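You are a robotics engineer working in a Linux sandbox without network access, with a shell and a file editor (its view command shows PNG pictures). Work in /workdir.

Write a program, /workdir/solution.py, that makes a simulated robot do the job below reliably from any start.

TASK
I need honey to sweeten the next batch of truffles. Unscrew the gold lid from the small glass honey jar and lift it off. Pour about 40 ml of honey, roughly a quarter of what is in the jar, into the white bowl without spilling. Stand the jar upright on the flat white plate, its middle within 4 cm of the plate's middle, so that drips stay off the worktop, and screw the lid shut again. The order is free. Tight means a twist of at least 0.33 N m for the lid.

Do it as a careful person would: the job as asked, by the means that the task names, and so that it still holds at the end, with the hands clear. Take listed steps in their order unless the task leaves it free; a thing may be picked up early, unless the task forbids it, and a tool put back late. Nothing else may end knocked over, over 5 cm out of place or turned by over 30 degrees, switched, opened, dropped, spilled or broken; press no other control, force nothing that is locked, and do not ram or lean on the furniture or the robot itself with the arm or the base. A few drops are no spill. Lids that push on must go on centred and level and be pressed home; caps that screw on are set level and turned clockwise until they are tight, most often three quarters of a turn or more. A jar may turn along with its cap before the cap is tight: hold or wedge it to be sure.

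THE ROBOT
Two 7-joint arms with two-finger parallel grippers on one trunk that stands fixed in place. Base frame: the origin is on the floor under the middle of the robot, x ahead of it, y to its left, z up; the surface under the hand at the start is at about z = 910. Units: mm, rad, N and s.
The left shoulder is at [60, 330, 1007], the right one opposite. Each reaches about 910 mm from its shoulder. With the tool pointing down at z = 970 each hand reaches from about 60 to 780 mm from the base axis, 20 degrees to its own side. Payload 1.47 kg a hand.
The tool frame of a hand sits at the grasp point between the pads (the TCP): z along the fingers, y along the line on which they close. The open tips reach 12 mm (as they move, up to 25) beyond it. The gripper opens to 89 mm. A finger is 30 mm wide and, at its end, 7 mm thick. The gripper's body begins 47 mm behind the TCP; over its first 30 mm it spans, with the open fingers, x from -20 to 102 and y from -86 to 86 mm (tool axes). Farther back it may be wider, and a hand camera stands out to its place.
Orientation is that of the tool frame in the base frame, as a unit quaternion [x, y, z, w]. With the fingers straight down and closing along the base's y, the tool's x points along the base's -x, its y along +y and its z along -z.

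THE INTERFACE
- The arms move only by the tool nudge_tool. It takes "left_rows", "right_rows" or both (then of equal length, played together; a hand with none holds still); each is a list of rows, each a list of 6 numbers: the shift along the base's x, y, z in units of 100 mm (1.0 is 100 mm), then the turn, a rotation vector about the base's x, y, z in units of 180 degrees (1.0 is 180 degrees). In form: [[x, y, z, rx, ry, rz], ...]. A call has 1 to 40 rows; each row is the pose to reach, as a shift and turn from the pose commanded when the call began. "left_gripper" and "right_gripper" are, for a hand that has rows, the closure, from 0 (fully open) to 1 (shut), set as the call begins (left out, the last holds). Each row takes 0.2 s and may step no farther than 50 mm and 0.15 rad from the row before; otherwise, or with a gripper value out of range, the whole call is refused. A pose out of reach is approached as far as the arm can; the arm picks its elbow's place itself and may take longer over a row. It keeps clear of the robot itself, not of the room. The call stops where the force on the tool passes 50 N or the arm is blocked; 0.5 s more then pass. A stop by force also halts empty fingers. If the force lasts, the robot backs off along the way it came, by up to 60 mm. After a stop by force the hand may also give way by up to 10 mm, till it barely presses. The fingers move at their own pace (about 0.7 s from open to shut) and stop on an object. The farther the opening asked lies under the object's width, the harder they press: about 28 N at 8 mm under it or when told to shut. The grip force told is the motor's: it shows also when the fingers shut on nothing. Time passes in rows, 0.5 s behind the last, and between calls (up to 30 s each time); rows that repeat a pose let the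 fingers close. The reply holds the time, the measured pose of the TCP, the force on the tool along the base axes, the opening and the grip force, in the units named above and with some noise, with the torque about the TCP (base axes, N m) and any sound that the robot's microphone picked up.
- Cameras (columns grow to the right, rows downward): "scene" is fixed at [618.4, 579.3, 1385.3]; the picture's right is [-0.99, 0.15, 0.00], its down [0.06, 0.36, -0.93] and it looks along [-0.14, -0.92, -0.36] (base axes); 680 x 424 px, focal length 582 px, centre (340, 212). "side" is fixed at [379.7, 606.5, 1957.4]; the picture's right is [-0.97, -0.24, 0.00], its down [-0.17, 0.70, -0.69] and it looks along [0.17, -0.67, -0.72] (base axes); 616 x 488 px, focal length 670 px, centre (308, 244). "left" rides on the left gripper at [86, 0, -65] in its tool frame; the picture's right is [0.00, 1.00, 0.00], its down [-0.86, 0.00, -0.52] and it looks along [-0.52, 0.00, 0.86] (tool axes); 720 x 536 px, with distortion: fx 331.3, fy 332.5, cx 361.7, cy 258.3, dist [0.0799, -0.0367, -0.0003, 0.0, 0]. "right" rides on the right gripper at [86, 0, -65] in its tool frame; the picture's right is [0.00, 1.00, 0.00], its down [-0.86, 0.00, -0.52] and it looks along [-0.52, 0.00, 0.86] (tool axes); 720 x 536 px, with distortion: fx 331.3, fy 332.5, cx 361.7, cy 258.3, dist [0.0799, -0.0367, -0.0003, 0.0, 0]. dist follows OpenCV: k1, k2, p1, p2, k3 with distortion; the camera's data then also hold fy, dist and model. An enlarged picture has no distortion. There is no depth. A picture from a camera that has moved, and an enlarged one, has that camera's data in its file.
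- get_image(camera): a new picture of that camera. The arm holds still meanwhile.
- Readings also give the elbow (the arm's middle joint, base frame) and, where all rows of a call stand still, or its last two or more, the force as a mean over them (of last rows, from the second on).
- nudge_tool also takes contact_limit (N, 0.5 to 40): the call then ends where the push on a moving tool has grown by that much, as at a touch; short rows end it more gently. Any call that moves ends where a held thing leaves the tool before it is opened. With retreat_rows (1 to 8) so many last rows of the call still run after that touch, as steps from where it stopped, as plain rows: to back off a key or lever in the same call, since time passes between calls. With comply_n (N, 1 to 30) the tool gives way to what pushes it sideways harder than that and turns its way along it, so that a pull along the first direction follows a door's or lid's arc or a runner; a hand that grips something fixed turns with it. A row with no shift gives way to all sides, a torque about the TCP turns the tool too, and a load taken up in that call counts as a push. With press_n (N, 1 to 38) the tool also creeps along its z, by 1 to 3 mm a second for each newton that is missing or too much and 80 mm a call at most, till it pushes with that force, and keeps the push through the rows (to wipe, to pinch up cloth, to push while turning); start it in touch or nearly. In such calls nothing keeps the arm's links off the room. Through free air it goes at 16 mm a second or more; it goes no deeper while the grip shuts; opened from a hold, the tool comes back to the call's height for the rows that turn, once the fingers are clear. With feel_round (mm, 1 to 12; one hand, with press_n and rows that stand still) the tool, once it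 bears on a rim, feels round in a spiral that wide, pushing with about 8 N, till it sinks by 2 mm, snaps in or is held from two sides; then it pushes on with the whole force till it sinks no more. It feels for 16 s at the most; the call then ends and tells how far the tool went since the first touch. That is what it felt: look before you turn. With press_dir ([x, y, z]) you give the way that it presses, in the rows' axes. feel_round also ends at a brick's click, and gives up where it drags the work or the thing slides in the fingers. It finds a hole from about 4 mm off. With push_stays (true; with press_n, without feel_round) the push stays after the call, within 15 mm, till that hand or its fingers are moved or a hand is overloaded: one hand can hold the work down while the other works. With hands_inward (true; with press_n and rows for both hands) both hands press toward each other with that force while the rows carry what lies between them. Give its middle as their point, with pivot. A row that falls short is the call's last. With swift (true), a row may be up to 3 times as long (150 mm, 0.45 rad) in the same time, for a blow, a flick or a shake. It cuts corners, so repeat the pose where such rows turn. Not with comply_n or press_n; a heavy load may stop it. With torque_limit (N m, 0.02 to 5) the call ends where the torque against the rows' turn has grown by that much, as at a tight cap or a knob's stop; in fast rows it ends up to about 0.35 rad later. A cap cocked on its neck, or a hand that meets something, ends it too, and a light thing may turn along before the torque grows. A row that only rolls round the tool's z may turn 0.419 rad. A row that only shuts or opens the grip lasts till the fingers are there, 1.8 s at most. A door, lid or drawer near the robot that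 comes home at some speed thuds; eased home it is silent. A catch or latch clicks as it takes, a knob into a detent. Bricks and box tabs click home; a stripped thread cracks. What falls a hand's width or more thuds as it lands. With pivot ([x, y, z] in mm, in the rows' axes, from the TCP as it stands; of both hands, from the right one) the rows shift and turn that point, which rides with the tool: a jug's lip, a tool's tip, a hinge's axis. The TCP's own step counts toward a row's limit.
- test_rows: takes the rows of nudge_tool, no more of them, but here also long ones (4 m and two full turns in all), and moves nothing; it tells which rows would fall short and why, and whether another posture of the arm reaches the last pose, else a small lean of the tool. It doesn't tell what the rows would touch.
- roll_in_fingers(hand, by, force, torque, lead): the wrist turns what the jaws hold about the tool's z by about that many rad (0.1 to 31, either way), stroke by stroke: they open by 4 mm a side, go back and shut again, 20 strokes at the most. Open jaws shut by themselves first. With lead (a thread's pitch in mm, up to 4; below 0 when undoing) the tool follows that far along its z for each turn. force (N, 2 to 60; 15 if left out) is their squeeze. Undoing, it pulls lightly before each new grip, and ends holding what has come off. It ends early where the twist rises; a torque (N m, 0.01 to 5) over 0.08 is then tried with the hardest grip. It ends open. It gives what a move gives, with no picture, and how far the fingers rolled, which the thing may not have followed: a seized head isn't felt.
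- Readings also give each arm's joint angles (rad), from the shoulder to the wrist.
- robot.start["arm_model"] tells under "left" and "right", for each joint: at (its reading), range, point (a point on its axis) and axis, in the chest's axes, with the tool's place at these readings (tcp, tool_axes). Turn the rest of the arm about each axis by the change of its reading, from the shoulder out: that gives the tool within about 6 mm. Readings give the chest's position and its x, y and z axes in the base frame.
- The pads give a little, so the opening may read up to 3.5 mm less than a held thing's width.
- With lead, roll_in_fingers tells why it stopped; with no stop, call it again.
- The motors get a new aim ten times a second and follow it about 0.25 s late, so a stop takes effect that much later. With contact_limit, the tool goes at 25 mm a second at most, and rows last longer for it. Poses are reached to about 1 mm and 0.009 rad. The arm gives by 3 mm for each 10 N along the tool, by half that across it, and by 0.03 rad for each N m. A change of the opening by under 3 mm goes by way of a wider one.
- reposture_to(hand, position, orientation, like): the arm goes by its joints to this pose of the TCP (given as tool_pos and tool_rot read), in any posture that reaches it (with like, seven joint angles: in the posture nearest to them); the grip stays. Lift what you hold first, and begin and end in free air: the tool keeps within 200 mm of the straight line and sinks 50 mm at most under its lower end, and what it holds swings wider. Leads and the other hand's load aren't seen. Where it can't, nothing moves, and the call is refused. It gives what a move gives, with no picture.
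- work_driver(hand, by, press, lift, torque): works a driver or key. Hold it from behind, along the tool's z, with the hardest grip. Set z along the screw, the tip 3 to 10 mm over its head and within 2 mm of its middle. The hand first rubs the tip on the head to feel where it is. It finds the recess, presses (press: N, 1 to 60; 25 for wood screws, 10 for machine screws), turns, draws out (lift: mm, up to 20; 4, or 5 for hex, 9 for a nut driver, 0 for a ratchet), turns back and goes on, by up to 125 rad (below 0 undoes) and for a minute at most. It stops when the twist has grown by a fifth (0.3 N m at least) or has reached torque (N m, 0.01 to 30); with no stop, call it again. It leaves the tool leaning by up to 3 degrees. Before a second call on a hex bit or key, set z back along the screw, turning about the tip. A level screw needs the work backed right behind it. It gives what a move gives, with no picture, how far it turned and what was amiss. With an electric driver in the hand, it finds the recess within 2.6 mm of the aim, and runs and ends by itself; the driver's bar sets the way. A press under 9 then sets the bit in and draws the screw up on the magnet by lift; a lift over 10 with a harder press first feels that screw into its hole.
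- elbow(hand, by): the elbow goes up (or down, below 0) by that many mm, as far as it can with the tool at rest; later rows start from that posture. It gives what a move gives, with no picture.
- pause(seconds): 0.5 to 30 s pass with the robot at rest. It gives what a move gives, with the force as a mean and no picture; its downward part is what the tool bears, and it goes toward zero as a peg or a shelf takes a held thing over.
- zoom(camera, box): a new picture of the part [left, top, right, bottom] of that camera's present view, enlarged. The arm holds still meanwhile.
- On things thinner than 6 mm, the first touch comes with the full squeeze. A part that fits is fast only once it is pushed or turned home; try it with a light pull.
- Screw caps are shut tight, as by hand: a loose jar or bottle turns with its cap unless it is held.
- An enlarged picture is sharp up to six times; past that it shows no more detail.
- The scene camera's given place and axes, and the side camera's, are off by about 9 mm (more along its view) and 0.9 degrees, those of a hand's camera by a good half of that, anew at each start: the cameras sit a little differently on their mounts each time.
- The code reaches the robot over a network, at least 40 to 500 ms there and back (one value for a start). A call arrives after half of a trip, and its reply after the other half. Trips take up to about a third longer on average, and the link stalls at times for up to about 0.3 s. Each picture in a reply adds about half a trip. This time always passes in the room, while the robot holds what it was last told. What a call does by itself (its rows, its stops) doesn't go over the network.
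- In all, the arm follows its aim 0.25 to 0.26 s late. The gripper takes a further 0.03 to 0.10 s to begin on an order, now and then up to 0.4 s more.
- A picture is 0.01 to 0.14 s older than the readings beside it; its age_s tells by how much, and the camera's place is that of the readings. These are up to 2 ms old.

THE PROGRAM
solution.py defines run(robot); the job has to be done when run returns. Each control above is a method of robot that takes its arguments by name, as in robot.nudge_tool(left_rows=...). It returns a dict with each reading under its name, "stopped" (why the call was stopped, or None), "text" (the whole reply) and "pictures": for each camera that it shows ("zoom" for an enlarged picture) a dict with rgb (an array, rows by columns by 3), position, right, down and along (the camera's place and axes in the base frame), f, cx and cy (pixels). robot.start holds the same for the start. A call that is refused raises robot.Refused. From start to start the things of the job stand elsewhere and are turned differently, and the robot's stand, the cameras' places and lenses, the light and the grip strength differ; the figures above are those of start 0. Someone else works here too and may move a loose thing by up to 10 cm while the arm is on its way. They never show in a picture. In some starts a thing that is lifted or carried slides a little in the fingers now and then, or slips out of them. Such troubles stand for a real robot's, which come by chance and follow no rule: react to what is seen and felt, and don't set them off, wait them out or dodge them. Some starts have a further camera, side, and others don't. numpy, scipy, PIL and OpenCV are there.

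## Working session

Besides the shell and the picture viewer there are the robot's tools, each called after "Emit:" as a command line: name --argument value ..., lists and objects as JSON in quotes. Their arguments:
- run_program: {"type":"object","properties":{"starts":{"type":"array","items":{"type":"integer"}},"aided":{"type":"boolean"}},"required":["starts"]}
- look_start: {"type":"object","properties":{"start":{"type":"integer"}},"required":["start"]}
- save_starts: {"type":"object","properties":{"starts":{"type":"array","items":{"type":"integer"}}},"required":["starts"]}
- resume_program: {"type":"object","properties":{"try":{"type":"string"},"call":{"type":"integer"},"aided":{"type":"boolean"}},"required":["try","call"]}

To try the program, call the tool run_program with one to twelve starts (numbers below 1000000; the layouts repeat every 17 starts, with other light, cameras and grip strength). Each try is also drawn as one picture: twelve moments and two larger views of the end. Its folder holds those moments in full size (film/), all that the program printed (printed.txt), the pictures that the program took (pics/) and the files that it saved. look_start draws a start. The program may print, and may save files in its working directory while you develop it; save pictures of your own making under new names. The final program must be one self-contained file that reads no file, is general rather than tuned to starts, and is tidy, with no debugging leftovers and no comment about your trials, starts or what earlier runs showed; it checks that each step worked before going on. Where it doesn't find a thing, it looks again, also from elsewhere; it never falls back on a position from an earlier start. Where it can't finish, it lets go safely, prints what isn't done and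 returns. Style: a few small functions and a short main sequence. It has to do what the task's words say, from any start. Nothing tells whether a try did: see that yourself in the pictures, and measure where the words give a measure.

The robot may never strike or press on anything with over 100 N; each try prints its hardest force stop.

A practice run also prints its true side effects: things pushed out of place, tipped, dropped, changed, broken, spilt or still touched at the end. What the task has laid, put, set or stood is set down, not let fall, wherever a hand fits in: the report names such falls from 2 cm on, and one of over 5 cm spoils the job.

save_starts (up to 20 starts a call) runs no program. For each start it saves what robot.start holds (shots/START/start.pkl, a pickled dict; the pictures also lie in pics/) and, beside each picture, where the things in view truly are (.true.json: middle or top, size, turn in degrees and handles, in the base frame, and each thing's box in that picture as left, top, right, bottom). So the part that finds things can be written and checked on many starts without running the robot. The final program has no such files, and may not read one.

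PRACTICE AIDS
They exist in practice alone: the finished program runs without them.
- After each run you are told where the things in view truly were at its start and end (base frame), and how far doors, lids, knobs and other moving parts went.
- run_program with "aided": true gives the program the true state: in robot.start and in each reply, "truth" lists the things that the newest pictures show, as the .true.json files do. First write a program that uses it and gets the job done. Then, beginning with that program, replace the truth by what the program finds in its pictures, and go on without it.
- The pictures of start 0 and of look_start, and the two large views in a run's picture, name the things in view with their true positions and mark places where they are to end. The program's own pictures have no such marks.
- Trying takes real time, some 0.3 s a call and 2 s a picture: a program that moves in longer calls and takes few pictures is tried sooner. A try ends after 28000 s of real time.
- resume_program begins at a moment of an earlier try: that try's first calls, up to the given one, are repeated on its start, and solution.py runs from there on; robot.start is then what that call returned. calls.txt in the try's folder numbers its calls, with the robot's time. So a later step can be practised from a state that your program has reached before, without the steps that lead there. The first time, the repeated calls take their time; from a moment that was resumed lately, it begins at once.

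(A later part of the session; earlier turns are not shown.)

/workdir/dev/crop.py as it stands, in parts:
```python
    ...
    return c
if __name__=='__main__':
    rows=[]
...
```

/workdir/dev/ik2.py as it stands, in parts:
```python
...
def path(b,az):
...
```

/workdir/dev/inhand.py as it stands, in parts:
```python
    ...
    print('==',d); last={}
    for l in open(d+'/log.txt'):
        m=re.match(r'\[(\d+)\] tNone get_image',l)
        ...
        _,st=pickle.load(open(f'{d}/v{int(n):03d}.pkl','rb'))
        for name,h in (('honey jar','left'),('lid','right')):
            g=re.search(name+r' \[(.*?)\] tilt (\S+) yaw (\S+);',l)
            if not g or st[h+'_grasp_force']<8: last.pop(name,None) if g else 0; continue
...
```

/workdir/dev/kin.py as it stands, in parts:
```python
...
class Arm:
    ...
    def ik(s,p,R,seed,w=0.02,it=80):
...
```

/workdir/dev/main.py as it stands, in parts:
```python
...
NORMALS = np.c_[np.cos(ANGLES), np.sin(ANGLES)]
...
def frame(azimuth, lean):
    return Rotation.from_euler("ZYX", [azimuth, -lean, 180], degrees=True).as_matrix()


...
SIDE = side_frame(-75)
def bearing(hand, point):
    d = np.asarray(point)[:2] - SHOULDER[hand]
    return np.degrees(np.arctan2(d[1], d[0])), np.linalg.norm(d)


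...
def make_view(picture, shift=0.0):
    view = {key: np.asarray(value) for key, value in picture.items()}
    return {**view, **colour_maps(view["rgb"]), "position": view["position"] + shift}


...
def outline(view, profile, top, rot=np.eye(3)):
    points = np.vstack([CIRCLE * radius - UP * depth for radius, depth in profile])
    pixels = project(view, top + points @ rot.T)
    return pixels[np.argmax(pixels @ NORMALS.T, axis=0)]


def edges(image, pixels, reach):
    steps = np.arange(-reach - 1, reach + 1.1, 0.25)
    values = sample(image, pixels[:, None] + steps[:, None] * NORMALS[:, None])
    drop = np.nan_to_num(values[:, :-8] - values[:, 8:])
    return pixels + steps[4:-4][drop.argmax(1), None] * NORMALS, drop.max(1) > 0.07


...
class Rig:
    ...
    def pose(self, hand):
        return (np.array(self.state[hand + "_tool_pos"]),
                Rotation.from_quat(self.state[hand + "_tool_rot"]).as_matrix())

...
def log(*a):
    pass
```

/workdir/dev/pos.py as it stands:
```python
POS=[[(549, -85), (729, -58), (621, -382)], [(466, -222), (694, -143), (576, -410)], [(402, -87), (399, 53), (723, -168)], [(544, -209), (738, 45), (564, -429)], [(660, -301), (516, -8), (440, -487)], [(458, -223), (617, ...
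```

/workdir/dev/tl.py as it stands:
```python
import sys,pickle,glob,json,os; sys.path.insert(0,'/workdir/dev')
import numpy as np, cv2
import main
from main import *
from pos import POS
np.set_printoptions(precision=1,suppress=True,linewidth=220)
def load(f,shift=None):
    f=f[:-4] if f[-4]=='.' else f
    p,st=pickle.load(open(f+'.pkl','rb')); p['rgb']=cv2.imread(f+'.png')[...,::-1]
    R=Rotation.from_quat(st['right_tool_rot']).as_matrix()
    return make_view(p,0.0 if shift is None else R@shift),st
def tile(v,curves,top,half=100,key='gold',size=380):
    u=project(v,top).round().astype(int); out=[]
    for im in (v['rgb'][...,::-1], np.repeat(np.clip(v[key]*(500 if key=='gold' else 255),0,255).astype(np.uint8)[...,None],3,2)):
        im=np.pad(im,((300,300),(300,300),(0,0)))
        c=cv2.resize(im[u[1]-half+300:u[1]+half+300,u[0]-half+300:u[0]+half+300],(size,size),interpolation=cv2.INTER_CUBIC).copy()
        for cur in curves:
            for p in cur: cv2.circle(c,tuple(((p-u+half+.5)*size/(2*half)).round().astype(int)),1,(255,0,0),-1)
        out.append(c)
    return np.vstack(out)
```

View /workdir/dev/m.png

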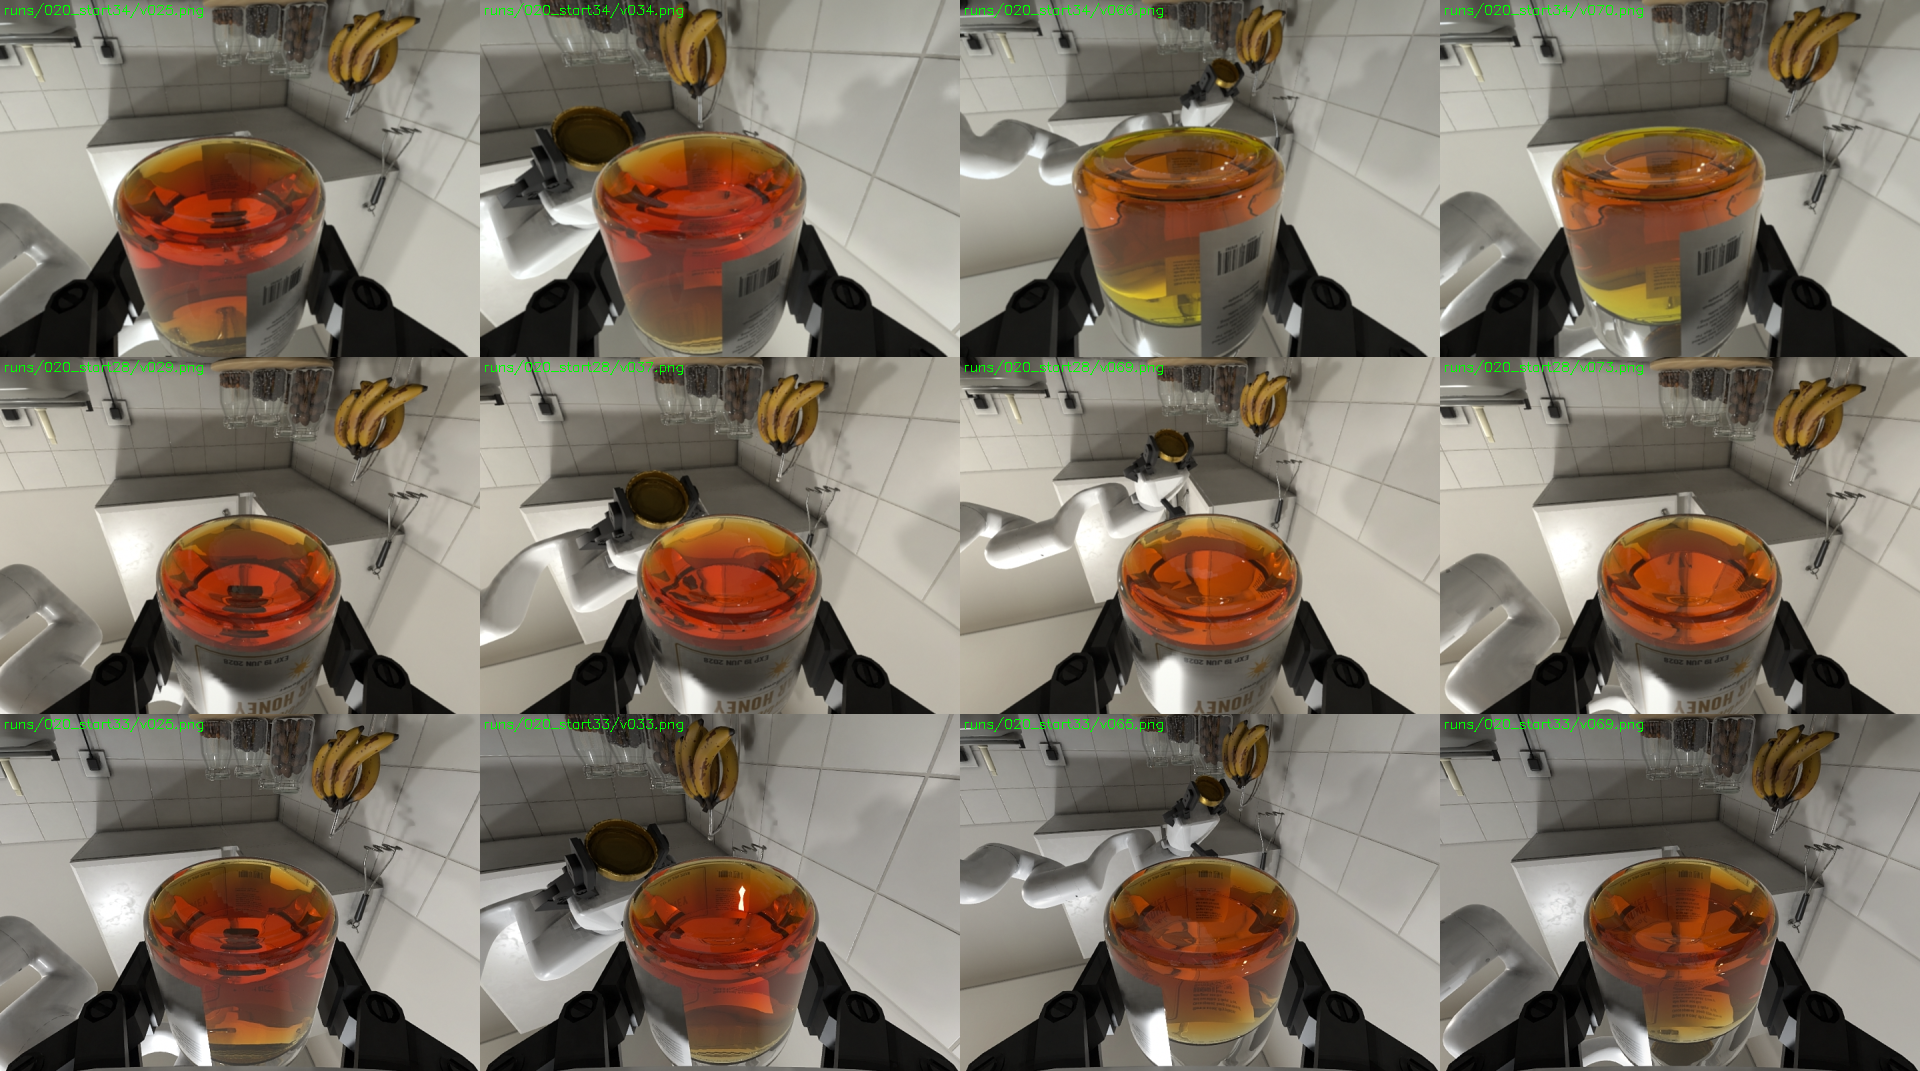

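```bash
cd /workdir; cat > dev/h1.py <<'E'
import sys,re,time; sys.path.insert(0,'/workdir/dev')
from tl import *
def pics(d,cam):
    for l in open(d+'/log.txt'):
        m=re.match(r"\[(\d+)\] tNone get_image \{'camera': '%s'\}"%cam,l)
        if not m: continue
        tr={}
        for name in('honey jar','lid'):
            g=re.search(name+r' \[(.*?)\] tilt (\S+) yaw (\S+);',l)
            if g: tr[name]=(np.array(g.group(1).split(','),float),float(g.group(2)))
        yield f'{d}/v{int(m.group(1)):03d}',tr
def pose(st,h): return np.array(st[h+'_tool_pos']),Rotation.from_quat(st[h+'_tool_rot']).as_matrix()
def amber(v):
    img=cv2.GaussianBlur(v['rgb'].astype(np.float32),(0,0),0.7)+1
    grey=img.mean(2); usable=(grey>np.median(grey))&(img.max(2)<250)
    img/=np.median(img[usable]/grey[usable][:,None],axis=0)
    return (img[...,0]-img[...,2])/(img.max(2)+15)
if __name__=='__main__':
    out=[]
    for f in ['runs/020_start34/v025','runs/020_start34/v070','runs/020_start33/v069','runs/020_start28/v073']:
        v,st=load(f); a=amber(v)
        out.append(np.vstack([v['rgb'][160:536,120:560,::-1],np.repeat(np.clip(a*255,0,255).astype(np.uint8)[160:536,120:560,None],3,2)]))
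    cv2.imwrite('dev/m.png',np.hstack(out))
E
python dev/h1.py
```

```text
(no output)
```

View /workdir/dev/m.png

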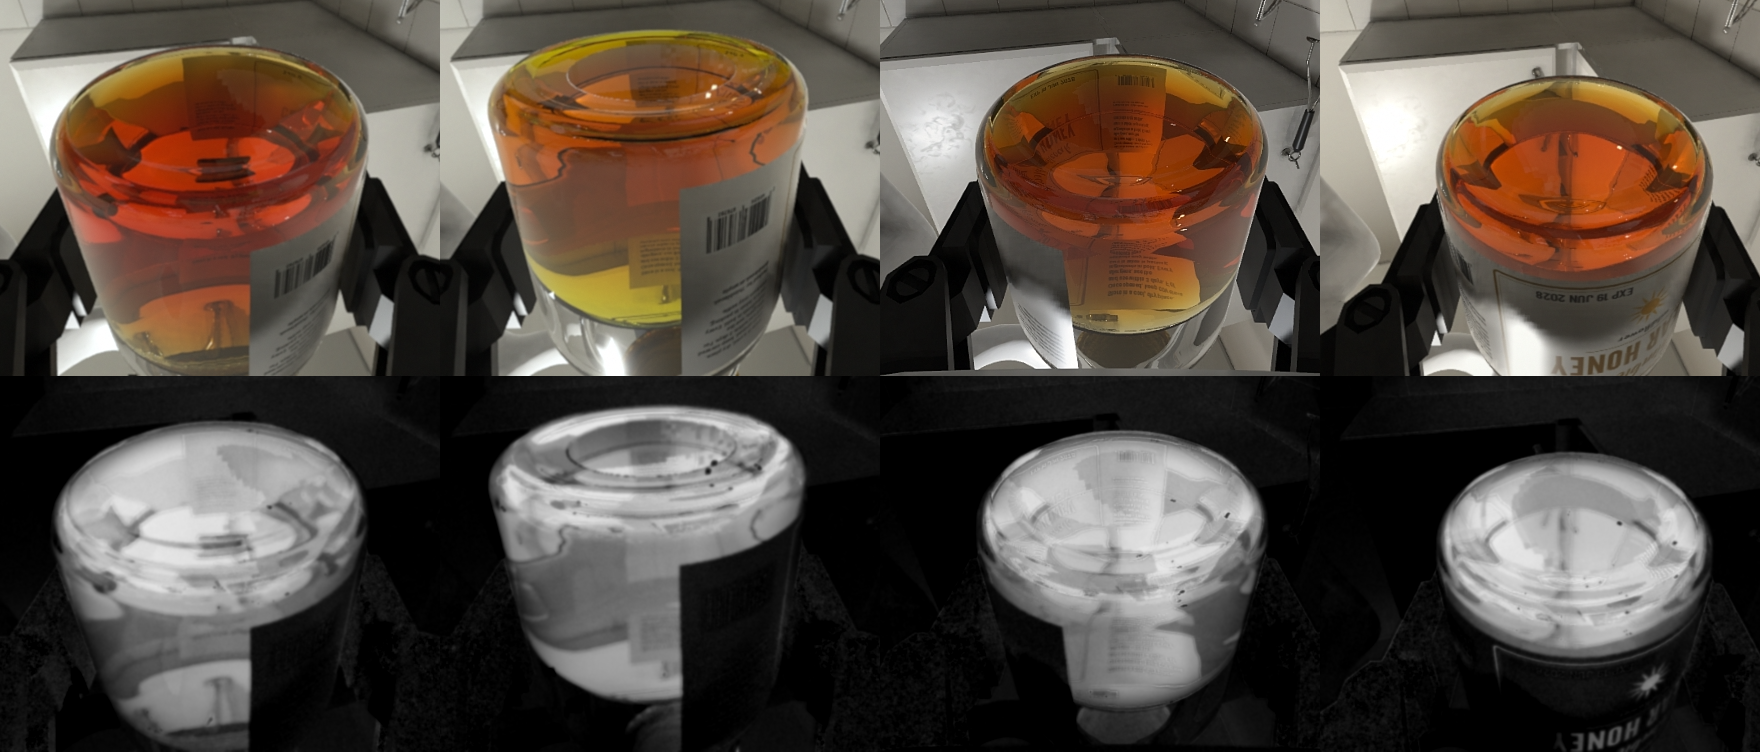

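```bash
cd /workdir; cat > dev/h2.py <<'E'
import sys; sys.path.insert(0,'/workdir/dev')
from h1 import *
def fit2(image, model, guess, spread, use, reaches=(20,10,5,4)):
    params = guess = np.array(guess, float)
    for reach in reaches:
        found, seen = edges(image, model(params), reach); seen&=use
        if seen.sum() < 15: return params, 0.0, 9
        fit = least_squares(lambda d: np.r_[((model(guess + d) - found) * NORMALS).sum(1)[seen], d / spread], params - guess, loss="cauchy", max_nfev=20)
        params = guess + fit.x
    r=fit.fun[:seen.sum()]
    return params, np.sum(np.abs(r) < 1.2) / use.sum(), np.sqrt(np.mean(np.minimum(r**2,4)))
def run(rc,clip,show=False):
    prof=[(35-rc+rc*np.sin(a),96-rc+rc*np.cos(a)) for a in np.radians([0,22,45,68,90])]+[(35,70)]
    use=NORMALS[:,1]<0.2
    err=[];res=[]
    for n in (28,29,30,31,32,33,34,35,36,37,38,39):
        d=f'runs/020_start{n}'; base=None
        for f,tr in pics(d,'left'):
            if f not in C: v,st=load(f); C[f]=({k:v[k] for k in('position','along','right','down','dist','cx','cy','f','fy')},st,amber(v))
            v,st,a=C[f]
            if st['left_grasp_force']<8: continue
            p,R=pose(st,'left')
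            def model(q):
                T=Rotation.from_rotvec(R[:,1]*np.radians(q[3])).as_matrix()
                ax=T@R@np.array([[0,0,-1],[0,1,0],[1,0,0]])
                return outline(v,prof,p+R@q[:3]+ax[:,2]*48,ax)
            q,m,rms=fit2(np.clip(a,0,clip),model,[-6,0,0,0],[30,30,30,20],use)
            t=(tr['honey jar'][0]-p)@R
            mouth=q[:3]+48*np.array([-np.cos(np.radians(q[3])),0,np.sin(np.radians(q[3]))])
            if base is None: base=(q,t,mouth)
            else: err.append(np.r_[q[:3]-base[0][:3]-(t-base[1]),q[3]-base[0][3]])
            res.append(rms)
            if show: print(f[-12:],'fit',q,'m',round(m,2),round(rms,2),'true',t,tr['honey jar'][1],'dmouth',mouth-base[2])
    print(rc,clip,'rms',np.mean(res).round(2),'median abs err',np.median(np.abs(err),0).round(2),'90%',np.percentile(np.abs(err),90,axis=0))
C={}
if __name__=='__main__':
  for rc in (5,7,9):
    for clip in (0.25,0.45): run(rc,clip)
  run(7,0.3,True)
E
python dev/h2.py
```

```text
5 0.25 rms 2.01 median abs err [0.3 0.5 0.5 0.2] 90% [6.6 1.1 1.  1.1]
5 0.45 rms 1.36 median abs err [0.4 0.5 0.6 0.3] 90% [1.4 1.2 2.  1.2]
7 0.25 rms 2.02 median abs err [0.4 0.5 0.5 0.2] 90% [6.6 1.1 1.  1.1]
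7 0.45 rms 1.52 median abs err [0.3 0.4 0.5 0.2] 90% [1.4 1.  1.2 0.9]
9 0.25 rms 2.23 median abs err [0.4 0.4 0.5 0.5] 90% [1.2 1.  0.8 1.2]
9 0.45 rms 2.05 median abs err [0.4 0.4 0.6 0.2] 90% [6.6 1.1 2.2 0.9]
start28/v029 fit [-13.3   2.6   7.2  -3.1] m 0.93 0.74 true [-6.1  0.4  1.9] 1.0 dmouth [0. 0. 0.]
start28/v037 fit [-13.2   2.4   7.8  -2.7] m 0.8 0.81 true [-5.8 -0.3  2.3] 1.0 dmouth [ 0.1 -0.2  0.8]
start28/v069 fit [-13.1   3.5   7.   -3. ] m 0.85 0.7 true [-5.7  0.3  2.1] 1.0 dmouth [ 0.2  1.  -0.1]
start28/v073 fit [-13.3   3.    7.7  -2.9] m 0.98 0.55 true [-6.1  0.2  2.8] 0.0 dmouth [0.  0.4 0.6]
start29/v025 fit [-1.3  0.4  2.  -0.8] m 0.73 0.97 true [-5.4  0.3 -0.4] 1.0 dmouth [0. 0. 0.]
start29/v033 fit [-0.5  0.1  1.5 -1.4] m 0.8 0.85 true [-4.6 -0.5 -1.2] 0.0 dmouth [ 0.7 -0.2 -1. ]
start29/v065 fit [-0.3  0.1  2.1 -0.6] m 0.73 0.89 true [-4.4  0.3 -1.1] 0.0 dmouth [ 1.  -0.3  0.3]
start29/v070 fit [-0.2 -0.   1.5 -1.3] m 0.78 0.93 true [-4.4 -0.4 -1.4] 0.0 dmouth [ 1.  -0.4 -0.9]
start30/v026 fit [-7.1  1.2  5.1 -0.8] m 0.88 0.83 true [-4.5 -0.   2. ] 0.0 dmouth [0. 0. 0.]
start30/v034 fit [-6.8  1.1  5.5 -0.1] m 0.73 0.84 true [-4.   0.5  1.7] 0.0 dmouth [ 0.2 -0.   0.9]
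start30/v066 fit [-7.1  1.4  5.2 -0.4] m 0.85 0.78 true [-4.1 -0.1  2.3] 0.0 dmouth [-0.   0.2  0.4]
start30/v070 fit [-6.5  1.2  5.5 -0.8] m 0.88 0.73 true [-4.2  0.3  2. ] 0.0 dmouth [ 0.5 -0.   0.4]
start31/v040 fit [-7.7  2.1 -0.2  0.7] m 0.76 0.91 true [-5.3 -0.2 -0.7] 0.0 dmouth [0. 0. 0.]
start31/v048 fit [-5.9  1.1 -0.8 -0.6] m 0.76 0.83 true [-4.  -0.2 -0.6] 1.0 dmouth [ 1.8 -1.  -1.6]
start31/v080 fit [-5.8  2.1 -1.2 -0.4] m 0.85 0.79 true [-3.3  0.4 -1.7] 1.0 dmouth [ 1.9  0.  -1.9]
start31/v084 fit [-5.8  1.2 -0.7 -0.8] m 0.83 0.8 true [-3.9  0.1 -0.4] 1.0 dmouth [ 1.9 -0.9 -1.7]
start32/v027 fit [-14.6   2.3   7.9  -1.2] m 0.93 0.7 true [-8.7 -0.1  5.2] 1.0 dmouth [0. 0. 0.]
start32/v035 fit [-14.3   2.4   8.8  -0.2] m 0.85 0.69 true [-8.8 -0.4  5.2] 0.0 dmouth [0.3 0.  1.7]
start32/v067 fit [-14.    2.4   8.1  -0.6] m 0.85 0.83 true [-8.6 -0.5  5.4] 1.0 dmouth [0.6 0.1 0.7]
start32/v072 fit [-14.5   2.5   7.9  -1.4] m 0.85 0.78 true [-9.5 -0.4  5.6] 0.0 dmouth [ 0.1  0.1 -0.2]
start33/v025 fit [-5.6 -0.4  7.7 -1. ] m 0.93 0.6 true [-6.6  0.4  0.2] 0.0 dmouth [0. 0. 0.]
start33/v033 fit [-6.  -0.2  7.6 -0.5] m 0.83 0.85 true [-8.1  0.1  1. ] 0.0 dmouth [-0.4  0.2  0.3]
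start33/v065 fit [-5.3 -0.2  8.  -0.6] m 0.88 0.79 true [-7.1 -0.5  0.3] 0.0 dmouth [0.3 0.2 0.6]
start33/v069 fit [-5.3  0.1  8.  -0.5] m 0.88 0.68 true [-6.3  0.2  0.5] 0.0 dmouth [0.3 0.6 0.7]
start34/v025 fit [-6.  0.  0.  0.] m 0.0 9 true [-6.5  0.1 -0.3] 0.0 dmouth [0. 0. 0.]
start34/v034 fit [-6.  0.  0.  0.] m 0.0 9 true [-4.  -0.1  0.3] 2.0 dmouth [0. 0. 0.]
start34/v066 fit [-6.  0.  0.  0.] m 0.0 9 true [-0.1 -0.2 -0.7] 6.0 dmouth [0. 0. 0.]
start34/v070 fit [-6.  0.  0.  0.] m 0.0 9 true [ 0.4  0.5 -0.5] 6.0 dmouth [0. 0. 0.]
start35/v026 fit [-4.2  1.6 -9.  -1.6] m 0.9 0.71 true [-6.6 -0.2 -1. ] 0.0 dmouth [0. 0. 0.]
start35/v034 fit [-4.   1.6 -8.9 -1.4] m 0.8 0.94 true [-6.2  0.2 -1.7] 0.0 dmouth [0.2 0.1 0.3]
start35/v066 fit [-3.9  1.3 -9.4 -0.9] m 0.9 0.73 true [-7.  -0.2 -1.1] 0.0 dmouth [ 0.3 -0.2  0.2]
start35/v070 fit [-3.6  1.4 -9.  -1. ] m 0.85 0.76 true [-6.5  0.1 -0.8] 0.0 dmouth [ 0.7 -0.1  0.5]
start36/v025 fit [-6.7  1.3 -6.2 -0.9] m 0.71 1.09 true [-6.   0.1 -0.6] 1.0 dmouth [0. 0. 0.]
start36/v033 fit [-6.6  1.3 -6.5 -0.6] m 0.78 0.86 true [-6.2  0.4 -1. ] 1.0 dmouth [ 0.   0.1 -0. ]
start36/v065 fit [-6.7  0.8 -6.4  0.3] m 0.78 0.91 true [-6.7 -0.6 -0.6] 0.0 dmouth [ 0.  -0.5  0.8]
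start36/v069 fit [-6.1  1.1 -6.3  0.6] m 0.76 0.91 true [-6.3 -0.1 -0.3] 1.0 dmouth [ 0.6 -0.1  1.2]
start37/v025 fit [-8.2 -6.   8.3 -1. ] m 0.83 0.83 true [-5.5 -0.5  0.5] 0.0 dmouth [0. 0. 0.]
start37/v033 fit [-8.1 -6.2  8.5  0.2] m 0.88 0.74 true [-5.4 -0.4  0.7] 0.0 dmouth [ 0.1 -0.2  1.2]
start37/v065 fit [-8.3 -5.6  8.3 -0.2] m 0.88 0.82 true [-5.3 -0.1  0.9] 0.0 dmouth [-0.1  0.5  0.7]
start37/v069 fit [-8.2 -5.9  8.1 -0.5] m 0.83 0.81 true [-6.  -0.1  0.7] 0.0 dmouth [0.  0.1 0.3]
start38/v033 fit [-1.7 -5.6  0.9 -0.7] m 0.93 0.61 true [-5.8 -0.5  0.8] 0.0 dmouth [0. 0. 0.]
start38/v041 fit [-1.5 -5.7  1.1 -0.4] m 0.88 0.61 true [-5.8  0.1  0.4] 0.0 dmouth [ 0.2 -0.1  0.6]
start38/v073 fit [-1.3 -5.9  1.  -0.5] m 0.88 0.7 true [-5.8  0.4  0.1] 0.0 dmouth [ 0.4 -0.3  0.3]
start38/v077 fit [-1.6 -5.6  1.2 -0.6] m 0.93 0.68 true [-6.  -0.4  0.3] 0.0 dmouth [ 0.1 -0.   0.5]
start39/v025 fit [ 2.8  1.8 -2.  -0.1] m 0.8 0.91 true [-6.3  0.4  0.4] 0.0 dmouth [0. 0. 0.]
start39/v033 fit [-6.  0.  0.  0.] m 0.0 9 true [-5.4  0.3  0.3] 1.0 dmouth [-8.8 -1.8  2.1]
start39/v089 fit [-6.  0.  0.  0.] m 0.0 9 true [-5.6  0.8 -0.3] 1.0 dmouth [-8.8 -1.8  2.1]
start39/v093 fit [-6.  0.  0.  0.] m 0.0 9 true [-5.  -0.4  0.1] 0.0 dmouth [-8.8 -1.8  2.1]
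7 0.3 rms 1.99 median abs err [0.4 0.5 0.4 0.4] 90% [6.6 1.1 0.9 1.2]
```

```bash
cd /workdir; cat dev/kin.py; sed -n 1,40p dev/ik4.py; grep -A2 'roll_in_fingers' runs/020_start33/log.txt | head -4 | cut -c1-200
```

```text
import numpy as np, pickle
from scipy.spatial.transform import Rotation as Rot
from scipy.optimize import least_squares
S=pickle.load(open('/workdir/shots/0/start.pkl','rb'))
class Arm:
    def __init__(s,hand,st=S):
        m=st['arm_model'][hand]; s.q0=np.array(m['at']); s.lim=np.array(m['range'])
        s.pt=np.array(m['point'])+st['chest position']; s.ax=np.array(m['axis']); s.ax/=np.linalg.norm(s.ax,axis=1)[:,None]
        s.tcp=np.array(m['tcp'])+st['chest position']; s.R=Rot.from_matrix(np.array(m['tool_axes']).T).as_matrix()
    def fk(s,q,full=False):
        R=np.eye(3);t=np.zeros(3);P=[];A=[]
        for i in range(7):
            P.append(R@s.pt[i]+t);A.append(R@s.ax[i])
            r=Rot.from_rotvec(s.ax[i]*(q[i]-s.q0[i])).as_matrix()
            t=t+R@(s.pt[i]-r@s.pt[i]);R=R@r
        if full: return R@s.tcp+t,R@s.R,np.array(P),np.array(A)
        return R@s.tcp+t,R@s.R
    def ik(s,p,R,seed,w=0.02,it=80):
        q=np.array(seed,float)
        for k in range(it):
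            pp,RR,P,A=s.fk(q,True)
            e=np.r_[(p-pp)/300,Rot.from_matrix(R@RR.T).as_rotvec()]
            if np.abs(e).max()<2e-4: break
            J=np.vstack([np.cross(A,pp-P).T/300,A.T])
            d=J.T@np.linalg.solve(J@J.T+1e-3*np.eye(6),e)
            d*=min(1,0.3/np.abs(d).max())
            q=np.clip(q+d,s.lim[:,0]+.02,s.lim[:,1]-.02)
        return q,np.abs(e).max()
def side(az,tilt=0,up=False):
    z=np.array([np.cos(az)*np.cos(tilt),np.sin(az)*np.cos(tilt),-np.sin(tilt)])
    y=np.array([-np.sin(az),np.cos(az),0])*(-1 if up else 1)
    return np.c_[np.cross(y,z),y,z]
if __name__=='__main__':
    np.set_printoptions(precision=2,suppress=True,linewidth=200)
    L=Arm('left');rng=np.random.default_rng(0)
    print(side(0))
    for p in ([450,-50,1110],[480,-100,1110]):
      for az in (-30,-45,-60,-75,-90):
        sols=[]
        for k in range(30):
            seed=np.r_[rng.uniform(0,1.2),rng.uniform(-.5,.8),rng.uniform(-.5,.5),rng.uniform(.5,1.5),rng.uniform(-3,3),rng.uniform(-1.5,2),rng.uniform(-3,3)]
            q,e=L.ik(np.array(p,float),side(np.radians(az)),seed)
            if e<1e-3: sols.append(q)
        print(p,az,len(sols))
        for q in sols[:5]:
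            _,_,P,_=L.fk(q,True);print('   ',q,P[3].round(),P[4].round())
import sys; sys.path.insert(0,'dev')
from kin import *
from pos import POS
import main as M
np.set_printoptions(precision=1,suppress=True,linewidth=200)
A=Arm('right')
for b in [(729,-58),(738,45),(754,-77),(830,-120),(790,130),(690,-390),(820,-30),(800,-200),(700,-300)]:
  s=f'{b} d{M.bearing("right",b)[1]:.0f} az{M.bearing("right",b)[0]:.0f} need {M.pour_azimuth(np.array(b))+140:.0f}:'
  for lean in (42,48):
    best=None
    for u in range(30,95,5):
        R=M.frame(u,lean); p=np.r_[b,925]-R@(340*M.CLEAR_RAY+M.CAMERA)
        q,e=A.ik(p,R,[0.5,-.3,0,1.6,0,1.6,0],it=200)
        if e<1e-3 and q[3]>.6: best=u
    s+=f' {best}'
  print(s)
[26] t64.1 roll_in_fingers {'hand': 'right', 'by': -9, 'force': 28, 'torque': 2, 'lead': -3}
      L p[469.4, -71.6, 1112.7] F[-0.8, 0.6, 0.2] T[0.01, -0.02, 0.02] w69.0 g27.6 q[ 0.4 -0.1  0.1  2.3  2.1  0.9  0.8]
      R p[468.6, -72.3, 1181.8] F[-0.4, 0.9, -0.2] T[0.01, -0.06, 0.0] w59.3 g28.7 q[ 0.2  0.1  0.4  1.3 -0.   1.8 -2.6]
--
```

```bash
cd /workdir; cat > dev/ik5.py <<'E'
import sys; sys.path.insert(0,'dev')
from kin import *
from pos import POS
import main as M
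np.set_printoptions(precision=1,suppress=True,linewidth=200)
L=Arm('left');Rr=Arm('right')
print(L.lim)
def spots():
    return np.array([(x,y) for x in range(420,561,20) for y in range(-300,-59,20) if M.bearing('right',(x,y))[1]<490],float)
def choose(jar,things):
    S=spots(); path=jar+np.linspace(0,1,12)[:,None,None]*(S-jar)
    room=np.min([np.linalg.norm(path-c,axis=2)-r for c,r in things],axis=0).clip(max=90)
    return S[np.argmax(room.mean(0)+room[-1]-0.05*np.linalg.norm(S-jar,axis=1))],path,room
for j,b,p in POS:
    j,b,p=map(np.array,(j,b,p)); w,_,_=choose(j,[(b,75),(p,100)])
    seg=j+np.linspace(0,1,30)[:,None]*(w-j)
    out=[]
    for back in (0,80):
        q,e=L.ik(np.r_[w,1114]-back*M.SIDE[:,2],M.SIDE,[0.4,-0.1,0.1,2.3,2.1,0.9,0.8],it=200); out.append((q,round(e,4)))
    q2,e2=Rr.ik(np.r_[w,1245],M.frame(15,0),[.2,.1,.4,1.3,0,1.8,.3],it=200)
    print(j,w,'gap end',np.round([np.linalg.norm(w-b)-75,np.linalg.norm(w-p)-100]),'min',np.round([np.linalg.norm(seg-b,axis=1).min()-75,np.linalg.norm(seg-p,axis=1).min()-100]),*out[0],'R',q2,round(e2,4))
E
python dev/ik5.py
```

```text
[[-3.1  3.1]
 [-2.   2.1]
 [-3.1  3.1]
 [-0.1  3.2]
 [-3.1  3.1]
 [-1.7  3.1]
 [-3.1  3.1]]
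[549 -85] [ 500. -120.] gap end [162. 189.] min [107. 189.] [0.5 0.1 0.2 2.1 2.2 0.9 0.8] 0.0002 R [ 0.2  0.3  0.4  0.8 -0.1  2.   0.3] 0.0
[ 466 -222] [ 460. -220.] gap end [171. 123.] min [166. 118.] [0.6 0.2 0.3 1.9 2.4 0.7 0.6] 0.0 R [-0.  -0.   0.3  1.2  0.   1.9 -0. ] 0.0001
[402 -87] [ 420. -160.] gap end [139. 203.] min [ 65. 203.] [ 0.5 -0.1  0.3  2.2  2.4  0.8  0.6] 0.0 R [ 0.1 -0.1  0.3  1.3  0.   1.9  0.2] 0.0
[ 544 -209] [ 520. -200.] gap end [253. 133.] min [245. 121.] [0.5 0.3 0.2 1.8 2.2 0.7 0.7] 0.0 R [ 0.1  0.3  0.3  0.9 -0.1  2.   0.1] 0.0
[ 660 -301] [ 540. -300.] gap end [218. 112.] min [218. 112.] [0.6 0.6 0.3 1.4 2.2 0.5 0.7] 0.0 R [-0.1  0.3  0.2  0.9 -0.1  2.  -0.2] 0.0002
[ 458 -223] [ 460. -220.] gap end [114. 172.] min [114. 170.] [0.6 0.2 0.3 1.9 2.4 0.7 0.6] 0.0 R [-0.  -0.   0.3  1.2  0.   1.9 -0. ] 0.0001
[ 532 -170] [ 520. -180.] gap end [131. 114.] min [119. 114.] [0.5 0.2 0.2 1.9 2.2 0.8 0.7] 0.0 R [ 0.1  0.3  0.3  0.8 -0.1  2.   0.1] 0.0
[ 335 -434] [ 420. -300.] gap end [134. 193.] min [134.  90.] [0.7 0.3 0.4 1.7 2.5 0.5 0.4] 0.0 R [-0.1 -0.2  0.1  1.4  0.   1.9 -0.2] 0.0
[ 678 -222] [ 540. -240.] gap end [178. 107.] min [125. 107.] [0.6 0.4 0.2 1.6 2.2 0.7 0.7] 0.0 R [ 0.   0.3  0.3  0.8 -0.1  2.  -0. ] 0.0001
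[ 703 -160] [420. -60.] gap end [ 71. 277.] min [-12. 223.] [ 0.4 -0.3  0.1  2.5  2.2  0.9  0.8] 0.0 R [ 0.3  0.1  0.4  1.1 -0.1  2.   0.4] 0.0
[ 622 -242] [ 520. -200.] gap end [101. 125.] min [101.  76.] [0.5 0.3 0.2 1.8 2.2 0.7 0.7] 0.0 R [ 0.1  0.3  0.3  0.9 -0.1  2.   0.1] 0.0
[ 730 -232] [ 540. -240.] gap end [139. 143.] min [130. 143.] [0.6 0.4 0.2 1.6 2.2 0.7 0.7] 0.0 R [ 0.   0.3  0.3  0.8 -0.1  2.  -0. ] 0.0001
[ 447 -173] [ 440. -180.] gap end [255. 101.] min [247. 101.] [0.5 0.  0.3 2.1 2.4 0.7 0.6] 0.0 R [ 0.1 -0.1  0.3  1.3  0.   1.9  0.1] 0.0
[ 647 -144] [ 500. -140.] gap end [ 99. 116.] min [ 99. 112.] [0.5 0.1 0.2 2.1 2.2 0.8 0.7] 0.0 R [ 0.2  0.3  0.4  0.9 -0.1  2.   0.2] 0.0002
[ 443 -270] [ 440. -280.] gap end [192. 104.] min [181. 104.] [0.6 0.3 0.3 1.8 2.5 0.6 0.5] 0.0 R [-0.1 -0.1  0.2  1.4  0.   1.9 -0.2] 0.0
[725 -85] [ 460. -240.] gap end [116.  92.] min [80. 90.] [0.6 0.2 0.3 1.9 2.4 0.6 0.6] 0.0001 R [-0.  -0.   0.2  1.3  0.   1.9 -0.1] 0.0001
[ 690 -237] [ 500. -160.] gap end [140. 101.] min [100. 100.] [0.5 0.1 0.2 2.  2.2 0.8 0.7] 0.0 R [ 0.1  0.2  0.3  0.9 -0.1  2.   0.2] 0.0001
```

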